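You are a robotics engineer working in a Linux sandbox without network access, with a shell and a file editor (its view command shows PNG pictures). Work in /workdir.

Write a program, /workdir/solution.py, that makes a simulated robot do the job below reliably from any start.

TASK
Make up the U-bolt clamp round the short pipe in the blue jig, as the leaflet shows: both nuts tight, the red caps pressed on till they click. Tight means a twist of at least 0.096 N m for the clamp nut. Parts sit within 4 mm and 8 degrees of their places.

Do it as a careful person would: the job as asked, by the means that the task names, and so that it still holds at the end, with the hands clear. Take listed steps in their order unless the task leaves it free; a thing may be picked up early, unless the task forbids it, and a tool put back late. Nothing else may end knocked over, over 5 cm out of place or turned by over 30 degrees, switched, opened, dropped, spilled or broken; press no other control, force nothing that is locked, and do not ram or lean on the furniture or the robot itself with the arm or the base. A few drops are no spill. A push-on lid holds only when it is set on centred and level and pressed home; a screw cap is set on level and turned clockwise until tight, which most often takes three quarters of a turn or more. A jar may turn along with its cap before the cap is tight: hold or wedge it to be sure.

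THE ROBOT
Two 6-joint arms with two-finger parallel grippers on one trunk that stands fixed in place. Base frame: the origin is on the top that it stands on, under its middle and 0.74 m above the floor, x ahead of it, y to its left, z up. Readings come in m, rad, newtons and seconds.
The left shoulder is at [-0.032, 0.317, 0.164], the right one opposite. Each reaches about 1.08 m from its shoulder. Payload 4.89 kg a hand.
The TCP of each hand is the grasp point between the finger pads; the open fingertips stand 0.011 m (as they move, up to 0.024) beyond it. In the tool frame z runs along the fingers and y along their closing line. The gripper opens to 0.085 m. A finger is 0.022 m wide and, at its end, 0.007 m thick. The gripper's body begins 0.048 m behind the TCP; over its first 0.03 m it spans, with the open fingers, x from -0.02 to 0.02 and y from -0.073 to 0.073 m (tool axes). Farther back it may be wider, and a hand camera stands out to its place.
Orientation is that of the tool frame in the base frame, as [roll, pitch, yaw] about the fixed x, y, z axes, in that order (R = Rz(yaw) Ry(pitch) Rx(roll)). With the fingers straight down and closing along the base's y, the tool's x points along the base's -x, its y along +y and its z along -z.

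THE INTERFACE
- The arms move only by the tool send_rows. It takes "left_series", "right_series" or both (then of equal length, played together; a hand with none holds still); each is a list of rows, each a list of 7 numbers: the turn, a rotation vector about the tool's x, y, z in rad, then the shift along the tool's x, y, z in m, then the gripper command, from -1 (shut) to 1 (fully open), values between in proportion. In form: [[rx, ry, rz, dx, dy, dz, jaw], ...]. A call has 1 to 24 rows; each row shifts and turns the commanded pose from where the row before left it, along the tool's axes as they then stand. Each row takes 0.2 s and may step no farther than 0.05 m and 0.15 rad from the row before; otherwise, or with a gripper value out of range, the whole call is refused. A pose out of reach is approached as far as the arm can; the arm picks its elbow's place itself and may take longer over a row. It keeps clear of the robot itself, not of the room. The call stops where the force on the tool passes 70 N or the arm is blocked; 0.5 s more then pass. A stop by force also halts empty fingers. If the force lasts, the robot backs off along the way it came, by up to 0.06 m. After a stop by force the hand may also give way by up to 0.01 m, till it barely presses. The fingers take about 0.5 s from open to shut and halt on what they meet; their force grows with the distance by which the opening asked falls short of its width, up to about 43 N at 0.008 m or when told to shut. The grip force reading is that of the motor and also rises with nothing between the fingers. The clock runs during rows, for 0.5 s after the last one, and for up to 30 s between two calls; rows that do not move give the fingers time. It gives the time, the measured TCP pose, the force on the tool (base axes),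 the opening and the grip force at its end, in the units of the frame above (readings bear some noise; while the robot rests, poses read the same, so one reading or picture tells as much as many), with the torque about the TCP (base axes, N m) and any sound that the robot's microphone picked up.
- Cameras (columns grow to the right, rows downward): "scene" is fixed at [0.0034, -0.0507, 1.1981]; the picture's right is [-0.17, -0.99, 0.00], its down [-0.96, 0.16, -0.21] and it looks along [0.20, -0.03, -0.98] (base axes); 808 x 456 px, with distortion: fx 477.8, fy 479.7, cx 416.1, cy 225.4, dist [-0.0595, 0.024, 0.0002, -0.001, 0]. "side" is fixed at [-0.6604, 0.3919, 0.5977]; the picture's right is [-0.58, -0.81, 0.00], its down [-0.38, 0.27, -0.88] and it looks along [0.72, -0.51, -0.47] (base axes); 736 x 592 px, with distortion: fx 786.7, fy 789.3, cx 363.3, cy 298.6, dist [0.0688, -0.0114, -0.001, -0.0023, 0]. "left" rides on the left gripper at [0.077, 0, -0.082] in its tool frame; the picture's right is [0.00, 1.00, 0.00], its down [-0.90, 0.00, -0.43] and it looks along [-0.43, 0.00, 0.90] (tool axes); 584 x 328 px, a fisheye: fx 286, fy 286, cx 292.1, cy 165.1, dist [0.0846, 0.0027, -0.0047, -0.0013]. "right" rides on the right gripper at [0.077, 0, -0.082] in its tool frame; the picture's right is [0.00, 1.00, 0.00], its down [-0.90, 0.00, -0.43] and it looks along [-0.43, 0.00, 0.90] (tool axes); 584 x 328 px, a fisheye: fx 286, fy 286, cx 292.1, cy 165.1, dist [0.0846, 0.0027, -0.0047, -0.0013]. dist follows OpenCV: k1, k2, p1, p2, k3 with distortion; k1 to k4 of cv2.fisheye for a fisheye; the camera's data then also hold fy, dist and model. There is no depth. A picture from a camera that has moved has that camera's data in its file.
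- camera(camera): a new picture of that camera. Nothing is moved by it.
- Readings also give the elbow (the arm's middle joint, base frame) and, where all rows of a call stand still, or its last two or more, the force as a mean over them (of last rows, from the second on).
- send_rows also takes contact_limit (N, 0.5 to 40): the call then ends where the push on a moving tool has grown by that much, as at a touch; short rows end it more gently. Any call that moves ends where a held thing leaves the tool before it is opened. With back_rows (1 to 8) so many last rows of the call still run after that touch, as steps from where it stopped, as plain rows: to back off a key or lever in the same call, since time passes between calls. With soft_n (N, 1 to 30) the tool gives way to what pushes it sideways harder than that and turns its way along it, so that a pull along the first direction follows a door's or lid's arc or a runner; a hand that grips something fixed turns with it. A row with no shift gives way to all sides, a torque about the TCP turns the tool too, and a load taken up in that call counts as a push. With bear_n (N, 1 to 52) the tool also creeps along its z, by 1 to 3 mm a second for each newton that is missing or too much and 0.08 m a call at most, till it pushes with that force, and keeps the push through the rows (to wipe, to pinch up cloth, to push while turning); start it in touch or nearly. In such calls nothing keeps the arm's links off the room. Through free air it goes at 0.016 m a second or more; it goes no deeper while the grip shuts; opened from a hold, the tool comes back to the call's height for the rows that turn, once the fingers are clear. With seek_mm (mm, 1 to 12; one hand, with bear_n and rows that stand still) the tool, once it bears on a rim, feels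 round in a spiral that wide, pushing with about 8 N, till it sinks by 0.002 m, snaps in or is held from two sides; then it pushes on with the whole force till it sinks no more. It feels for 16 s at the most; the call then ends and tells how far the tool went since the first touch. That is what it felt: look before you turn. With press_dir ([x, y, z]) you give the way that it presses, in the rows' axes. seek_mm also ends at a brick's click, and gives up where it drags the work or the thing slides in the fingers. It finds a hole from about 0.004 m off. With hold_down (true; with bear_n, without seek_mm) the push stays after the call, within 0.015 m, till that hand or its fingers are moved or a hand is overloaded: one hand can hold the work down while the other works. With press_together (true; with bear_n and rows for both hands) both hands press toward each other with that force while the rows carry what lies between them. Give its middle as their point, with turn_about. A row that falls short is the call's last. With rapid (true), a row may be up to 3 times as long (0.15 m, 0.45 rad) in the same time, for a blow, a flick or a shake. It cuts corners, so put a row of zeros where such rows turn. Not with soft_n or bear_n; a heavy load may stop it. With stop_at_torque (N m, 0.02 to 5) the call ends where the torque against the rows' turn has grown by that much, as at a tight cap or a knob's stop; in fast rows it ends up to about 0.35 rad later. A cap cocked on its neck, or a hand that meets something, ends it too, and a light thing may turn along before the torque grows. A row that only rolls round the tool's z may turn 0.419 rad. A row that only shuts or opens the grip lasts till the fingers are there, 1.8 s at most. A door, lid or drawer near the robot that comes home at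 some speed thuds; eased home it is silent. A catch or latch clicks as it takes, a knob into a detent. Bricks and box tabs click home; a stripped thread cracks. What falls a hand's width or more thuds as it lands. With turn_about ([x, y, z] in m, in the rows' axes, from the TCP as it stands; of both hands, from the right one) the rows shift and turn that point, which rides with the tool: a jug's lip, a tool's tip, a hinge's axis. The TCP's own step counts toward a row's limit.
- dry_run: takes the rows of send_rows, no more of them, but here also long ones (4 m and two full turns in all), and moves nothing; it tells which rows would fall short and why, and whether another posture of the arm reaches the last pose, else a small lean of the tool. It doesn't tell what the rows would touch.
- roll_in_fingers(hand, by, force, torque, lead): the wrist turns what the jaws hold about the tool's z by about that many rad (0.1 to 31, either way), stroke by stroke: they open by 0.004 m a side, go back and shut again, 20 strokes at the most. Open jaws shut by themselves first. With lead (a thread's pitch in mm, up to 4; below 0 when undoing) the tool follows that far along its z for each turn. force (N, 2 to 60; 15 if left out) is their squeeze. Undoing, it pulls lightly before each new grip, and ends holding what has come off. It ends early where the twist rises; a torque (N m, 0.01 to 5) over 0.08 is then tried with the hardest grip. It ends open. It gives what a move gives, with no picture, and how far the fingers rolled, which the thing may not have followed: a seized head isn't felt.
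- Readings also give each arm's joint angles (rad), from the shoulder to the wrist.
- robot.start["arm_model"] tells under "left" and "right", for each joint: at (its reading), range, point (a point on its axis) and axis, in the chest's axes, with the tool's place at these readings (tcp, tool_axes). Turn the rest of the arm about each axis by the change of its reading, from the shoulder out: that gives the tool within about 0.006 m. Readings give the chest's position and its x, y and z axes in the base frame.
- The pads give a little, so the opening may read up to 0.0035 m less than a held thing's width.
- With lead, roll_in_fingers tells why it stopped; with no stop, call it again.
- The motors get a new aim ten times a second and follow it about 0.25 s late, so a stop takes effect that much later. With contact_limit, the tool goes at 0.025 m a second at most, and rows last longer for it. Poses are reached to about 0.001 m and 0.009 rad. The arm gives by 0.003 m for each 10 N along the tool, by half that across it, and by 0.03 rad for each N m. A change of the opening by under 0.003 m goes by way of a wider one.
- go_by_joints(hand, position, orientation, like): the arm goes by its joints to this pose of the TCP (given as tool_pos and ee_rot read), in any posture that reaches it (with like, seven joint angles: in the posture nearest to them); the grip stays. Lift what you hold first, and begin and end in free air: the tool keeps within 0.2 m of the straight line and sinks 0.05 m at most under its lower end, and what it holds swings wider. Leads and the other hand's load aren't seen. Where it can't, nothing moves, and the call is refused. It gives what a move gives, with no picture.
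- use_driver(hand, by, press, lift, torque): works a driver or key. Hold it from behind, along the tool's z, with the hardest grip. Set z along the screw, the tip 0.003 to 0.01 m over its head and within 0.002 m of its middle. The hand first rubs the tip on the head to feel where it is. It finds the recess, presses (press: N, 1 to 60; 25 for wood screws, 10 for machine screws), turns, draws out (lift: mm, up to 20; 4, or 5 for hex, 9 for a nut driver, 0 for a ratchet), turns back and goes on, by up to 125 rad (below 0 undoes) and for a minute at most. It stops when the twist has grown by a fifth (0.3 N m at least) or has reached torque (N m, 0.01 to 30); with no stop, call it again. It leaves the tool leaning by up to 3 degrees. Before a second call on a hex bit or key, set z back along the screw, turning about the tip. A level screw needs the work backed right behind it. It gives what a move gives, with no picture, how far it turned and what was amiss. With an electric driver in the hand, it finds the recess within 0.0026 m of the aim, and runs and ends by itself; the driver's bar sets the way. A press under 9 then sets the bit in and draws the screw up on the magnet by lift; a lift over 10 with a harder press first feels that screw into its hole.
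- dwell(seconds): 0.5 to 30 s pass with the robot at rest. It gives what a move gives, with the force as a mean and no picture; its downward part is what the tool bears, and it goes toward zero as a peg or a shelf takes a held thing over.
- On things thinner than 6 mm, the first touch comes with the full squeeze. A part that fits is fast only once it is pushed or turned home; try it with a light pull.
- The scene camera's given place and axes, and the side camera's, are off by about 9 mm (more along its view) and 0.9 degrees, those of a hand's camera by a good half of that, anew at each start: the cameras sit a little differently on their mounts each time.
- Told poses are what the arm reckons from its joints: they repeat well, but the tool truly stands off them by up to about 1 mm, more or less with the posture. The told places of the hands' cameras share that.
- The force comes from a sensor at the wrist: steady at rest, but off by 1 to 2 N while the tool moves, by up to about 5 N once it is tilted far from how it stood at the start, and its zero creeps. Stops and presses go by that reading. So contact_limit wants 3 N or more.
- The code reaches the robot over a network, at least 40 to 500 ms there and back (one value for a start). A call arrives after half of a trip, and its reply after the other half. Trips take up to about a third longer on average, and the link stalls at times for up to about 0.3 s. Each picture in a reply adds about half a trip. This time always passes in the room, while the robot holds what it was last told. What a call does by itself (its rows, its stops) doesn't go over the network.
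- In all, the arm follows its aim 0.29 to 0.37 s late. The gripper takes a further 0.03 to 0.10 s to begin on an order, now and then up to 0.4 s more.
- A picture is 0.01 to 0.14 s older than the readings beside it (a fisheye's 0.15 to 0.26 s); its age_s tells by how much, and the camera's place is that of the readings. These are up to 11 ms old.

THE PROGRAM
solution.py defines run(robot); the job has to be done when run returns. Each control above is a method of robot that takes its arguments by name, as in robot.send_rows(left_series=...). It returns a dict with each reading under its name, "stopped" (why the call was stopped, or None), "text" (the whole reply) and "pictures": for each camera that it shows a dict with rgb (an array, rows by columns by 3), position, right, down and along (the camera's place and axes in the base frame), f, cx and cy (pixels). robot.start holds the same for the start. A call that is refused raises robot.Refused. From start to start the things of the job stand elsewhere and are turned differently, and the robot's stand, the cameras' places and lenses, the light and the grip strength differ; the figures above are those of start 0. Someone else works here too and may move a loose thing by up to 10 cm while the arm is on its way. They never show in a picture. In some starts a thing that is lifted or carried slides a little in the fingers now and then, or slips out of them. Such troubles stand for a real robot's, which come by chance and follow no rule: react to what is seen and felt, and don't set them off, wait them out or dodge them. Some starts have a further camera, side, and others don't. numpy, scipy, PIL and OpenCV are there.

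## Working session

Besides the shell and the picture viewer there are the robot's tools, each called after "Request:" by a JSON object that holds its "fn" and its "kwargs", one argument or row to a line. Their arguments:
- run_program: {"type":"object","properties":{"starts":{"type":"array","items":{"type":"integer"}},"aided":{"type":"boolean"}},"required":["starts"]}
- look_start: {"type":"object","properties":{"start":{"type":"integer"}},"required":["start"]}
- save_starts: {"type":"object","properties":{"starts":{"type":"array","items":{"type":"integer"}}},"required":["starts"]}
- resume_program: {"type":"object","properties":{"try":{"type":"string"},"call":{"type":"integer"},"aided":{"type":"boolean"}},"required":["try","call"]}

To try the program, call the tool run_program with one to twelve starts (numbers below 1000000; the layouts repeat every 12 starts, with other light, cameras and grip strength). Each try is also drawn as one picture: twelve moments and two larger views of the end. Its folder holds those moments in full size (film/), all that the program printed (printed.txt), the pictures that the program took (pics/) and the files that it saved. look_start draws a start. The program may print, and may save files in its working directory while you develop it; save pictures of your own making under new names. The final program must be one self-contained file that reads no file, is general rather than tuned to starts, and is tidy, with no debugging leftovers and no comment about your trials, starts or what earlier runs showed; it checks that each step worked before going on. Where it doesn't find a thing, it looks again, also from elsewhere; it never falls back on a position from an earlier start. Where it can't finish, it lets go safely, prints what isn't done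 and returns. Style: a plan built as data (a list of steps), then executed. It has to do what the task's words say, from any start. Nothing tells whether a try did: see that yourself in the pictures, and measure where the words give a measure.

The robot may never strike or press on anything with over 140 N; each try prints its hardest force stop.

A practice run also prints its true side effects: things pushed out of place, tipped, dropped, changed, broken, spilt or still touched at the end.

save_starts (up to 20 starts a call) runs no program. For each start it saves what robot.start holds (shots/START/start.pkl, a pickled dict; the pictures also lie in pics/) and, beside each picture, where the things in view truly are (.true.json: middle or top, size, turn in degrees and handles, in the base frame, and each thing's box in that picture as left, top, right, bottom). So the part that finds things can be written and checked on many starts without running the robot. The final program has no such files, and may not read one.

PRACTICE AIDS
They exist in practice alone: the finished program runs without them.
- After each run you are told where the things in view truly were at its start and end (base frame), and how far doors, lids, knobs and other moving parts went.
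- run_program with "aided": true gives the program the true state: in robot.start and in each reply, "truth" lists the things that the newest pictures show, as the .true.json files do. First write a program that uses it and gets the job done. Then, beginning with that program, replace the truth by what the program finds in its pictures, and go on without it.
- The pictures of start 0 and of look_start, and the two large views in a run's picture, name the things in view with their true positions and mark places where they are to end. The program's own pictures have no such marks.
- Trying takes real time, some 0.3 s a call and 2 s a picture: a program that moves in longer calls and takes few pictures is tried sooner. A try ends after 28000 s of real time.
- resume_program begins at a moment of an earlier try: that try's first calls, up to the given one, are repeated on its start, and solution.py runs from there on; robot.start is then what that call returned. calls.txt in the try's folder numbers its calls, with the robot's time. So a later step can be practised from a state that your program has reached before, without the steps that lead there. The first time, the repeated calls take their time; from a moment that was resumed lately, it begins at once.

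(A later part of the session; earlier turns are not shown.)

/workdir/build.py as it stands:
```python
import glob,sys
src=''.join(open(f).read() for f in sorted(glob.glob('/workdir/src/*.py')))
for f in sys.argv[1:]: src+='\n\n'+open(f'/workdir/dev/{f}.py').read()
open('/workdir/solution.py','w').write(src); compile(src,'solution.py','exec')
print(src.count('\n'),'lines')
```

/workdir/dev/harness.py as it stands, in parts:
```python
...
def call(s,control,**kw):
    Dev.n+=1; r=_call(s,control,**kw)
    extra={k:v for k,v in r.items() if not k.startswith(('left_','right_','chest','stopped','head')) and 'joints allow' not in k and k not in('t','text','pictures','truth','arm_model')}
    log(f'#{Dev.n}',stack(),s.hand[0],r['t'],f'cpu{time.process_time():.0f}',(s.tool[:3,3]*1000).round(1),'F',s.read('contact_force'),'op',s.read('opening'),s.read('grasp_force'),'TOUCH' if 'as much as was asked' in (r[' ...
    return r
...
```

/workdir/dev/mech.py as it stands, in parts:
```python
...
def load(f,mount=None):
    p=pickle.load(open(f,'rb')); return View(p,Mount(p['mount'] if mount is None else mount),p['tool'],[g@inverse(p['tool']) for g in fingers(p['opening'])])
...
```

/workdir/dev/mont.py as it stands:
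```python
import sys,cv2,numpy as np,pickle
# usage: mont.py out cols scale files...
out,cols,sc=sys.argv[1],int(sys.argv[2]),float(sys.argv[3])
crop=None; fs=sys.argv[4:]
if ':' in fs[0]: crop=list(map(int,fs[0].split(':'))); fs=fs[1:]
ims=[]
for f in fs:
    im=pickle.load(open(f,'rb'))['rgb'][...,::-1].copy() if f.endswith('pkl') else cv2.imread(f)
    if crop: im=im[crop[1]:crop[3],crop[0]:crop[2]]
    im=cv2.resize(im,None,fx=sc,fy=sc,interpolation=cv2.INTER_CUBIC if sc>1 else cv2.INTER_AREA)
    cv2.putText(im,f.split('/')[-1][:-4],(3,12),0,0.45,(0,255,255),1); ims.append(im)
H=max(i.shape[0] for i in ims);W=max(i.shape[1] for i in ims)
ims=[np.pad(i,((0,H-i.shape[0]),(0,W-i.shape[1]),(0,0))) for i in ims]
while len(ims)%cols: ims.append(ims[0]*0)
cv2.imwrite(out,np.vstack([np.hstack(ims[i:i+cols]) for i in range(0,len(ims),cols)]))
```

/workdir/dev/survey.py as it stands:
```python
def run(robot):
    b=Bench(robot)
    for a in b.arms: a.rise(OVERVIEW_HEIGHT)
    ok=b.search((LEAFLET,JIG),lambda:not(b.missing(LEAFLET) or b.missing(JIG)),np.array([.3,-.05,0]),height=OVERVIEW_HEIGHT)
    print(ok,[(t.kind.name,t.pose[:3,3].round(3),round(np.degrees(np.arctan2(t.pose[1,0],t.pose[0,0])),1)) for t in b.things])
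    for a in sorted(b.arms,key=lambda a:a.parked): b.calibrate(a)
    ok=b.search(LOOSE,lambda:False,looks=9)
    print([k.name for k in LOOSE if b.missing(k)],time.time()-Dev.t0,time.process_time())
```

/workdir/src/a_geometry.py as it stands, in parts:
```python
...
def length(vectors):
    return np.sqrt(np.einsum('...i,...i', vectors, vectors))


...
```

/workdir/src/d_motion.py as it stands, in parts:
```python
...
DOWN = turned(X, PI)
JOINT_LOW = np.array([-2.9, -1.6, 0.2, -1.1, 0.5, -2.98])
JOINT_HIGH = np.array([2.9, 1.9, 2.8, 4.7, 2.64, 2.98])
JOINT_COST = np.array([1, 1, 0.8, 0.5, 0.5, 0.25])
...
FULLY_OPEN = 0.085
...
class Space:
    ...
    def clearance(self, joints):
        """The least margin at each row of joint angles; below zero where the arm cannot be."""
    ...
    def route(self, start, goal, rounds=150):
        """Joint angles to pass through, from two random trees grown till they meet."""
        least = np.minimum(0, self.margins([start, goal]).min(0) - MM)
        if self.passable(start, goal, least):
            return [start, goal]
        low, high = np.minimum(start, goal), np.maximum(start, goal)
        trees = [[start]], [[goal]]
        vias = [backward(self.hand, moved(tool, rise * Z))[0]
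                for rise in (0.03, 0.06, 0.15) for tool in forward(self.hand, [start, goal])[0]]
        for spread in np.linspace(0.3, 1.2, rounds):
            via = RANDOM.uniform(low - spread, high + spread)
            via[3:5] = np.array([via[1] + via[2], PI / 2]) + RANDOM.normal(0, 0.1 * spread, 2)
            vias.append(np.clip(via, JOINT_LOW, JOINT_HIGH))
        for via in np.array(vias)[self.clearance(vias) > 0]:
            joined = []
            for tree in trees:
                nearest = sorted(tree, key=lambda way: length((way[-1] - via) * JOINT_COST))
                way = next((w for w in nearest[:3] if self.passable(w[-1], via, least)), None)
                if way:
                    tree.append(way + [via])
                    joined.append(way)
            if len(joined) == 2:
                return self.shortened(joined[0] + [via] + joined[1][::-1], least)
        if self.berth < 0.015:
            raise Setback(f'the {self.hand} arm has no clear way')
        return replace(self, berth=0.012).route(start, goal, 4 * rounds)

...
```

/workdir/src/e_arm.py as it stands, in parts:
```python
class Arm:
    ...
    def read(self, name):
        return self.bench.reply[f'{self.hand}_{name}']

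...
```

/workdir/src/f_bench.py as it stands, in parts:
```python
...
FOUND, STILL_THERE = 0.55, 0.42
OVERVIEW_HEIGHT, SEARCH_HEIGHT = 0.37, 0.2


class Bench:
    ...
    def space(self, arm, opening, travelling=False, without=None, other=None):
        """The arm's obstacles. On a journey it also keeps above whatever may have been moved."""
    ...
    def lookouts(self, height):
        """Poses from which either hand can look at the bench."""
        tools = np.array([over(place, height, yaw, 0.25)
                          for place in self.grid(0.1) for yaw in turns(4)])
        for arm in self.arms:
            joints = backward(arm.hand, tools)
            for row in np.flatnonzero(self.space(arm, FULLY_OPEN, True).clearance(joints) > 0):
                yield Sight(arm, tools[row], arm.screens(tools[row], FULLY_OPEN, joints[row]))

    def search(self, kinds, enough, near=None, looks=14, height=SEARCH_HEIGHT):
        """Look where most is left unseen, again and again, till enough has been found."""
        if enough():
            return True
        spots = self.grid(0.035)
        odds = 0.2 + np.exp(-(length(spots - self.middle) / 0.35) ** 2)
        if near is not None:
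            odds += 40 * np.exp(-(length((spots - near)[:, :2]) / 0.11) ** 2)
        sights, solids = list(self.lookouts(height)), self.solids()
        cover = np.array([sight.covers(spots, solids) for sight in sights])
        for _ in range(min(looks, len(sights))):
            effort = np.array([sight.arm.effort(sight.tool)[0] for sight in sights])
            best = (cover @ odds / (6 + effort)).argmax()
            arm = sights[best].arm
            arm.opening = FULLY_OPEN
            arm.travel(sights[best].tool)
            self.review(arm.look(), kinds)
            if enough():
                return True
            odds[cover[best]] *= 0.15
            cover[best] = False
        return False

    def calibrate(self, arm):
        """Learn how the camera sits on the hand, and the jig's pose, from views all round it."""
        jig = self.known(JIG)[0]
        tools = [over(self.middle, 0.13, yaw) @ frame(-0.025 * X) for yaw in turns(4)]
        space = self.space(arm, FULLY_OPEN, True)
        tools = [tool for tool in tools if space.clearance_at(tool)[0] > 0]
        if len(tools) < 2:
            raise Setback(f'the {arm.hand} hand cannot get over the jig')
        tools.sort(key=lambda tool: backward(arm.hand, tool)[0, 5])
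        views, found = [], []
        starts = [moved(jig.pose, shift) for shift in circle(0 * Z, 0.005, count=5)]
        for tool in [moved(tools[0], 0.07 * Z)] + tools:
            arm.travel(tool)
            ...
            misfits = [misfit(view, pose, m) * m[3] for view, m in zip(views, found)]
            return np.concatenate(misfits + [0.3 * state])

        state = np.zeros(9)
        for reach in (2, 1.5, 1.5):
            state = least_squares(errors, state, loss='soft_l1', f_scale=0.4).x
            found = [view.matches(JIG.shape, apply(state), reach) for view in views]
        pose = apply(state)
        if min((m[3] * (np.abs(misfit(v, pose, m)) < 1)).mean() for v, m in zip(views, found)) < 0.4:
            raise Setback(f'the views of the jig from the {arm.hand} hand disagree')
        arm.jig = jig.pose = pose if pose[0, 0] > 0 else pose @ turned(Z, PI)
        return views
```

Request:
{"fn": "run_program", "kwargs": {
  "starts": [20,21,22,23],
  "aided": true
}}

```text
start 20: the program ran to its end; ended at 142 s after 54 calls; force stops 0; side effects: none; picture: runs/013_start20/film.png
truly, at the start (base frame, m): u-bolt middle [0.157, 0.113, 0.051], turned -63.0 degrees; short pipe middle [0.245, 0.042, 0.021], turned -111.0 degrees; saddle middle [0.06, 0.255, 0.008], turned 143.0 degrees; clamp washer middle [0.25, -0.281, 0.027], turned -76.0 degrees; clamp washer middle [0.264, -0.336, 0.027], turned -76.0 degrees; clamp nut middle [0.088, -0.069, 0.005], turned -13.0 degrees; red thread cap middle [0.154, -0.219, 0.008], turned 162.0 degrees; clamp nut middle [0.052, -0.273, 0.005], turned 147.0 degrees; red thread cap middle [0.282, -0.094, 0.008], turned 164.0 degrees; leaflet middle [0.446, -0.094, 0.133], turned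 -81.0 degrees; rack post middle [0.261, -0.664, 0.128], turned -90.0 degrees; washer board middle [0.257, -0.309, 0.015], turned -76.0 degrees
truly, at the end (base frame, m): u-bolt middle [0.157, 0.113, 0.051], turned -63.0 degrees; short pipe middle [0.245, 0.042, 0.021], turned -111.0 degrees; saddle middle [0.06, 0.255, 0.008], turned 143.0 degrees; clamp washer middle [0.25, -0.281, 0.027], turned -76.0 degrees; clamp washer middle [0.264, -0.336, 0.027], turned -76.0 degrees; clamp nut middle [0.088, -0.069, 0.005], turned -13.0 degrees; red thread cap middle [0.154, -0.219, 0.008], turned 162.0 degrees; clamp nut middle [0.052, -0.273, 0.005], turned 147.0 degrees; red thread cap middle [0.282, -0.094, 0.008], turned 164.0 degrees; washer board middle [0.257, -0.309, 0.015], turned -76.0 degrees; rack post middle [0.261, -0.664, 0.128], turned -90.0 degrees; leaflet middle [0.446, -0.094, 0.133], turned -81.0 degrees; rack post middle [0.261, -0.736, 0.128], turned -90.0 degrees; post holder middle [0.265, -0.7, 0.015], turned -90.0 degrees; yellow sign middle [0.151, -0.74, 0.03], turned -90.0 degrees; bin rail middle [0.115, -0.74, 0.033], turned -90.0 degrees
True [('leaflet', array([ 0.35 , -0.104,  0.   ]), np.float64(9.1)), ('jig', array([ 0.191, -0.077,  0.   ]), np.float64(0.4))]
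['pipe'] 116.06498193740845 27.889786719

start 21: the program crashed; ended at 41 s after 19 calls; force stops 0; side effects: none; picture: runs/013_start21/film.png
truly, at the start (base frame, m): u-bolt middle [0.201, 0.088, 0.051], turned -61.0 degrees; short pipe middle [0.316, 0.292, 0.021], turned 110.0 degrees; saddle middle [0.319, 0.187, 0.008], turned 80.0 degrees; clamp washer middle [0.216, -0.274, 0.027], turned -90.0 degrees; clamp washer middle [0.216, -0.33, 0.027], turned -90.0 degrees; clamp nut middle [0.004, -0.281, 0.005], turned -58.0 degrees; red thread cap middle [0.234, -0.211, 0.008], turned 43.0 degrees; clamp nut middle [0.129, -0.259, 0.005], turned 89.0 degrees; red thread cap middle [0.241, -0.176, 0.008], turned 2.0 degrees; leaflet middle [0.472, -0.113, 0.133], turned -89.0 degrees; black holder middle [0.201, 0.088, 0.026], turned -61.0 degrees; rack post middle [0.261, -0.664, 0.128], turned -90.0 degrees; rack post middle [0.261, -0.736, 0.128], turned -90.0 degrees
truly, at the end (base frame, m): u-bolt middle [0.201, 0.088, 0.051], turned -61.0 degrees; short pipe middle [0.316, 0.292, 0.021], turned 110.0 degrees; saddle middle [0.319, 0.187, 0.008], turned 80.0 degrees; clamp washer middle [0.216, -0.274, 0.027], turned -90.0 degrees; clamp washer middle [0.216, -0.33, 0.027], turned -90.0 degrees; clamp nut middle [0.004, -0.281, 0.005], turned -58.0 degrees; red thread cap middle [0.234, -0.211, 0.008], turned 43.0 degrees; clamp nut middle [0.129, -0.259, 0.005], turned 89.0 degrees; red thread cap middle [0.241, -0.176, 0.008], turned 2.0 degrees; black holder middle [0.201, 0.088, 0.026], turned -61.0 degrees; washer board middle [0.216, -0.302, 0.015], turned -90.0 degrees; leaflet middle [0.472, -0.113, 0.133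], turned -89.0 degrees; pipe rest middle [0.2, 0.24, 0.01], turned -90.0 degrees
True [('leaflet', array([ 0.366, -0.083,  0.   ]), np.float64(1.0)), ('jig', array([ 0.179, -0.074,  0.   ]), np.float64(0.1))]
Traceback (most recent call last):
  File "solution.py", line 1113, in run
    for a in sorted(b.arms,key=lambda a:a.parked): b.calibrate(a)
                                                   ~~~~~~~~~~~^^^
  File "solution.py", line 1064, in calibrate
    raise Setback(f'the views of the jig from the {arm.hand} hand disagree')
<run_path>.Setback: the views of the jig from the left hand disagree

start 22: the program ran to its end; ended at 129 s after 52 calls; force stops 0; side effects: none; picture: runs/013_start22/film.png
truly, at the start (base frame, m): u-bolt middle [0.26, 0.15, 0.051], turned -72.0 degrees; short pipe middle [0.371, 0.317, 0.021], turned -90.0 degrees; saddle middle [0.054, 0.109, 0.008], turned 76.0 degrees; clamp washer middle [0.231, -0.222, 0.027], turned -114.0 degrees; clamp washer middle [0.209, -0.274, 0.027], turned -114.0 degrees; clamp nut middle [0.259, -0.117, 0.005], turned -169.0 degrees; red thread cap middle [0.023, -0.109, 0.008], turned -51.0 degrees; clamp nut middle [0.1, -0.11, 0.005], turned -72.0 degrees; red thread cap middle [0.11, -0.026, 0.008], turned 109.0 degrees; leaflet middle [0.458, -0.069, 0.133], turned -87.0 degrees; black holder middle [0.26, 0.151, 0.026], turned -72.0 degrees; rack post middle [0.261, -0.614, 0.128], turned -90.0 degrees
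truly, at the end (base frame, m): u-bolt middle [0.26, 0.15, 0.051], turned -72.0 degrees; short pipe middle [0.371, 0.317, 0.021], turned -90.0 degrees; saddle middle [0.054, 0.109, 0.008], turned 76.0 degrees; clamp washer middle [0.231, -0.222, 0.027], turned -114.0 degrees; clamp washer middle [0.209, -0.274, 0.027], turned -114.0 degrees; clamp nut middle [0.259, -0.117, 0.005], turned -169.0 degrees; red thread cap middle [0.023, -0.109, 0.008], turned -51.0 degrees; clamp nut middle [0.1, -0.11, 0.005], turned -72.0 degrees; red thread cap middle [0.11, -0.026, 0.008], turned 109.0 degrees; washer board middle [0.22, -0.248, 0.015], turned -114.0 degrees; leaflet middle [0.458, -0.069, 0.133], turned -87.0 degrees; rack post middle [0.261, -0.614, 0.128], turned -90.0 degrees; black holder middle [0.26, 0.151, 0.026], turned -72.0 degrees
True [('leaflet', array([ 0.362, -0.069,  0.   ]), np.float64(2.7)), ('jig', array([ 0.189, -0.03 ,  0.   ]), np.float64(-0.0))]
[] 107.28528451919556 24.693875915

start 23: the program crashed; ended at 60 s after 22 calls; force stops 0; side effects: none; picture: runs/013_start23/film.png
truly, at the start (base frame, m): u-bolt middle [0.171, 0.108, 0.051], turned -120.0 degrees; short pipe middle [0.04, 0.274, 0.021], turned -8.0 degrees; saddle middle [0.329, 0.287, 0.008], turned 5.0 degrees; clamp washer middle [0.087, -0.245, 0.027], turned -51.0 degrees; clamp washer middle [0.122, -0.288, 0.027], turned -51.0 degrees; clamp nut middle [0.078, -0.129, 0.005], turned 16.0 degrees; red thread cap middle [0.082, -0.089, 0.008], turned -25.0 degrees; clamp nut middle [0.277, -0.163, 0.005], turned -121.0 degrees; red thread cap middle [0.235, -0.405, 0.008], turned 140.0 degrees; leaflet middle [0.428, -0.063, 0.133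], turned -95.0 degrees; black holder middle [0.171, 0.107, 0.026], turned -120.0 degrees
truly, at the end (base frame, m): u-bolt middle [0.171, 0.108, 0.051], turned -120.0 degrees; short pipe middle [0.04, 0.274, 0.021], turned -8.0 degrees; saddle middle [0.329, 0.287, 0.008], turned 5.0 degrees; clamp washer middle [0.087, -0.245, 0.027], turned -51.0 degrees; clamp washer middle [0.122, -0.288, 0.027], turned -51.0 degrees; clamp nut middle [0.078, -0.129, 0.005], turned 16.0 degrees; red thread cap middle [0.082, -0.089, 0.008], turned -25.0 degrees; clamp nut middle [0.277, -0.163, 0.005], turned -121.0 degrees; red thread cap middle [0.235, -0.405, 0.008], turned 140.0 degrees
True [('leaflet', array([ 0.328, -0.058,  0.   ]), np.float64(-5.3)), ('jig', array([ 0.185, -0.087,  0.   ]), np.float64(0.0))]
Traceback (most recent call last):
  File "solution.py", line 1113, in run
    for a in sorted(b.arms,key=lambda a:a.parked): b.calibrate(a)
                                                   ~~~~~~~~~~~^^^
  File "solution.py", line 1043, in calibrate
    arm.travel(tool)
    ~~~~~~~~~~^^^^^^
  File "solution.py", line 844, in travel
    self.follow(backward(self.hand, tool)[0])
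    ~~~~~~~~~~~^^^^^^^^^^^^^^^^^^^^^^^^^^^^^^
  File "solution.py", line 835, in follow
    self.send(poses_along(self.hand, space.route(self.joints, goal)))
    ~~~~~~~~~^^^^^^^^^^^^^^^^^^^^^^^^^^^^^^^^^^^^^^^^^^^^^^^^^^^^^^^^
  File "solution.py", line 792, in send
    raise Setback(reply['stopped'] or f'the {self.hand} arm fell short')
<run_path>.Setback: the right arm fell short
```

```bash
cd /workdir; tail -1 runs/013_start23/log.txt | cut -c1-400; head -24 runs/013_start21/log.txt | cut -c1-100; grep -h "pipe \[" runs/013_start20/log.txt | sort -k6 -n | awk '$NF<30' | head -20; python dev/mont.py /tmp/m.png 3 1 runs/013_start20/v*search.pkl runs/013_start21/v00*.pkl runs/013_start21/v01[0-3]*.pkl
```

```text
#22 follow<travel<calibrate r 59.5 cpu10 [-138.  -527.6  680.1] F [0.4, 0.1, 0.5] op 0.0851 0.1  {'right hand out of reach, approached as far as the arm can': 'row 12 (row 12: joint 1 at its end (1 is at the shoulder); short by 0.037 m and 0.035 rad)'}
#3 glide<rise r 1.9 cpu1 [ 583.2 -466.5  369.8] F [0.0, -0.9, -0.7] op 0.0851 0.0  
#4 glide<rise l 3.3 cpu1 [474.5  -6.2 369.9] F [0.1, 0.6, -0.1] op 0.0851 0.0  
#5 follow<park<travel r 10.0 cpu2 [  11.1 -209.2  724.2] F [0.1, -0.2, 0.0] op 0.0851 0.1  
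#6 follow<park<travel r 13.4 cpu2 [-221.2 -309.1  700.3] F [-0.2, 0.0, -0.3] op 0.0851 0.0  
#7 follow<travel<search l 15.5 cpu2 [ 259.3 -100.   370.6] F [0.7, -0.2, -0.6] op 0.0851 0.1  
#8 look search
    scan leaflet [507.3 -46.1] 0.58 err 75.6
    scan leaflet [507.9 -81. ] 0.81 err 48.1
    scan leaflet [ 508.8 -135.5] 0.57 err 43.1
    scan leaflet [597.5  20.1] 0.45 err 183.0
    scan jig [179.4 -74.5] 0.61 err 999.0
    scan jig [179.5 -74.5] 0.61 err 999.0
    scan jig [179.2 -33.8] 0.22 err 999.0
#9 follow<travel<calibrate l 28.4 cpu9 [155.  -75.3 199.3] F [-0.1, 0.6, 0.8] op 0.0851 0.1  
#10 follow<travel<calibrate l 29.3 cpu9 [155.1 -75.4 199.4] F [-0.8, 0.4, 0.2] op 0.0851 0.0  
#11 look calibrate
#12 follow<travel<calibrate l 30.8 cpu9 [154.5 -74.1 129.3] F [-0.4, 0.8, 0.5] op 0.0851 0.1  
#13 look calibrate
#14 follow<travel<calibrate l 34.4 cpu10 [179.6 -99.8 130.6] F [-0.3, 0.4, 0.1] op 0.0851 0.0  
#15 look calibrate
#16 follow<travel<calibrate l 37.9 cpu10 [204.2 -74.9 129.5] F [0.4, -0.1, 0.2] op 0.0851 0.1  
#17 look calibrate
#18 follow<travel<calibrate l 41.4 cpu10 [179.4 -49.6 130.2] F [0.0, 0.0, 0.1] op 0.0851 0.1  
#19 look calibrate
    scan pipe [233.3  33.4] 0.21 err 14.5
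    scan pipe [240.4  32.4] 0.34 err 10.6
    scan pipe [242.7  52.4] 0.20 err 10.7
```

View /tmp/m.png

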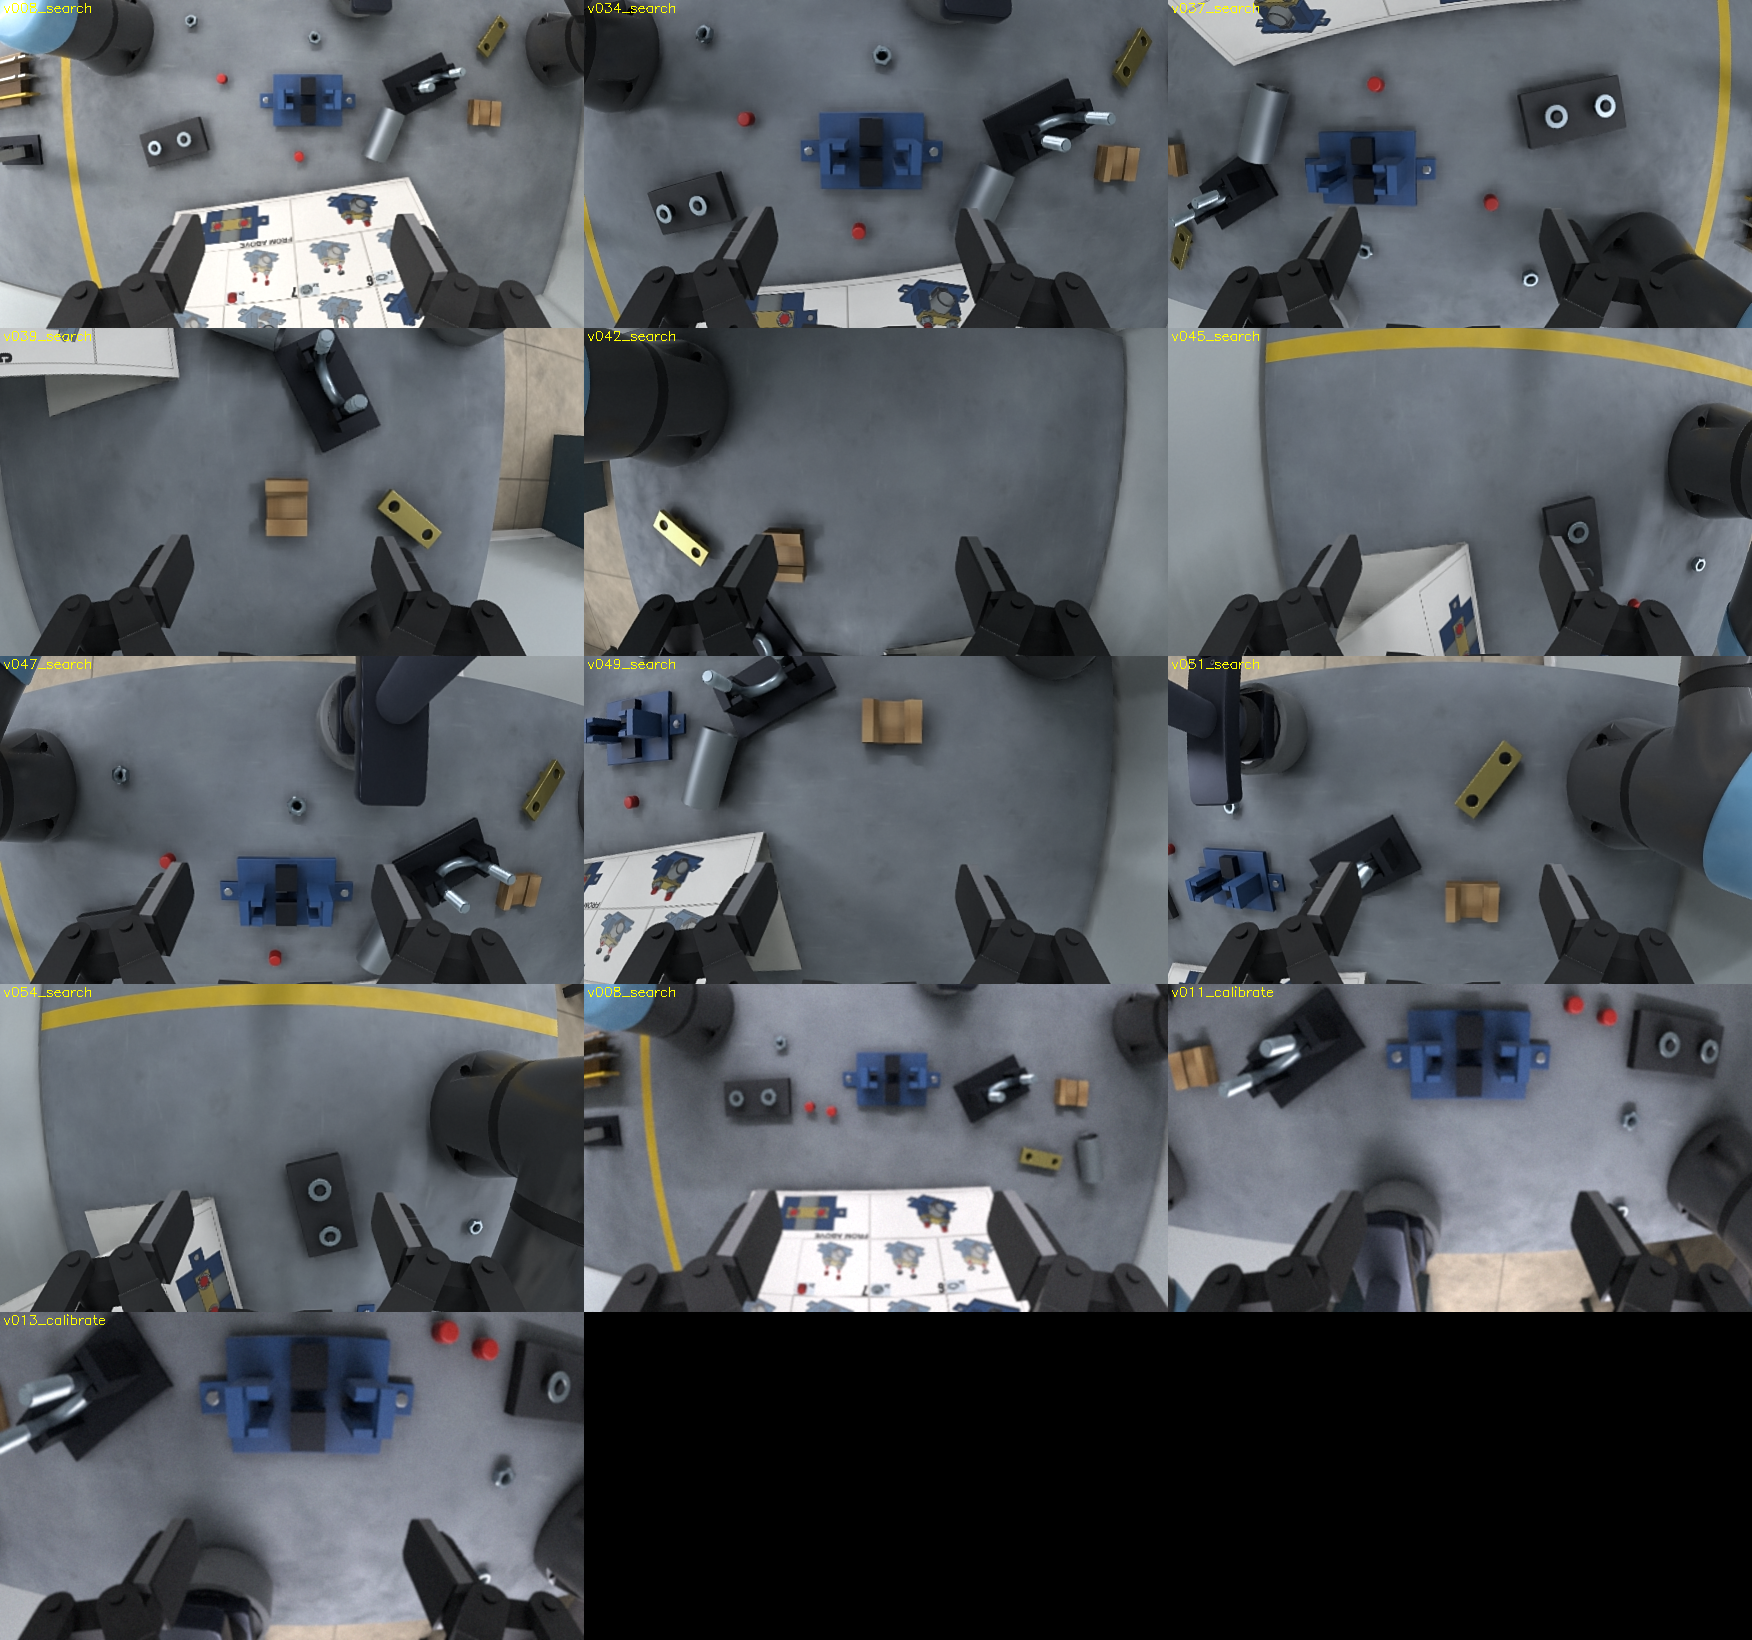

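```bash
cd /workdir && python - <<'E'
import pickle
d=pickle.load(open('shots/3/start.pkl','rb'))
for h in('left','right'): print(d['arm_model'][h]['range'])
s=open('src/d_motion.py').read()
s=s.replace("JOINT_LOW = np.array([-2.9,","JOINT_LOW = np.array([-1.5,").replace("JOINT_HIGH = np.array([2.9,","JOINT_HIGH = np.array([2.45,")
s=s.replace("""        for via in np.array(vias)[self.clearance(vias) > 0]:
""","""        vias = np.array(vias)[self.clearance(vias) > 0]
        detours = length((vias - start) * JOINT_COST) + length((vias - goal) * JOINT_COST)
        for via in vias[detours.argsort()]:
""")
open('src/d_motion.py','w').write(s)
s=open('src/f_bench.py').read()
s=s.replace("self.space(arm, FULLY_OPEN, True).clearance(joints)","self.space(arm, NARROW, True).clearance(joints)").replace("tools[row], FULLY_OPEN,","tools[row], NARROW,").replace("arm.opening = FULLY_OPEN","arm.opening = NARROW").replace("space = self.space(arm, FULLY_OPEN, True)","space, arm.opening = self.space(arm, FULLY_OPEN, True), FULLY_OPEN")
s=s.replace("OVERVIEW_HEIGHT, SEARCH_HEIGHT = 0.37, 0.2\n","OVERVIEW_HEIGHT, SEARCH_HEIGHT = 0.37, 0.2\nNARROW = 0.004\n").replace("found)) < 0.4:","found)) < 0.15:")
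open('src/f_bench.py','w').write(s)
E
sed -i 's/looks=9/looks=7/' dev/survey.py; python build.py harness survey
```

```text
[[-2.96706, 2.96706], [-1.65806, 1.95477], [0.0, 0.0], [0.03491, 2.86234], [-1.15192, 4.76475], [-2.96706, 2.96706], [-3.05433, 3.05433]]
[[-2.96706, 2.96706], [-1.65806, 1.95477], [0.0, 0.0], [0.03491, 2.86234], [-1.15192, 4.76475], [-2.96706, 2.96706], [-3.05433, 3.05433]]
1118 lines
```

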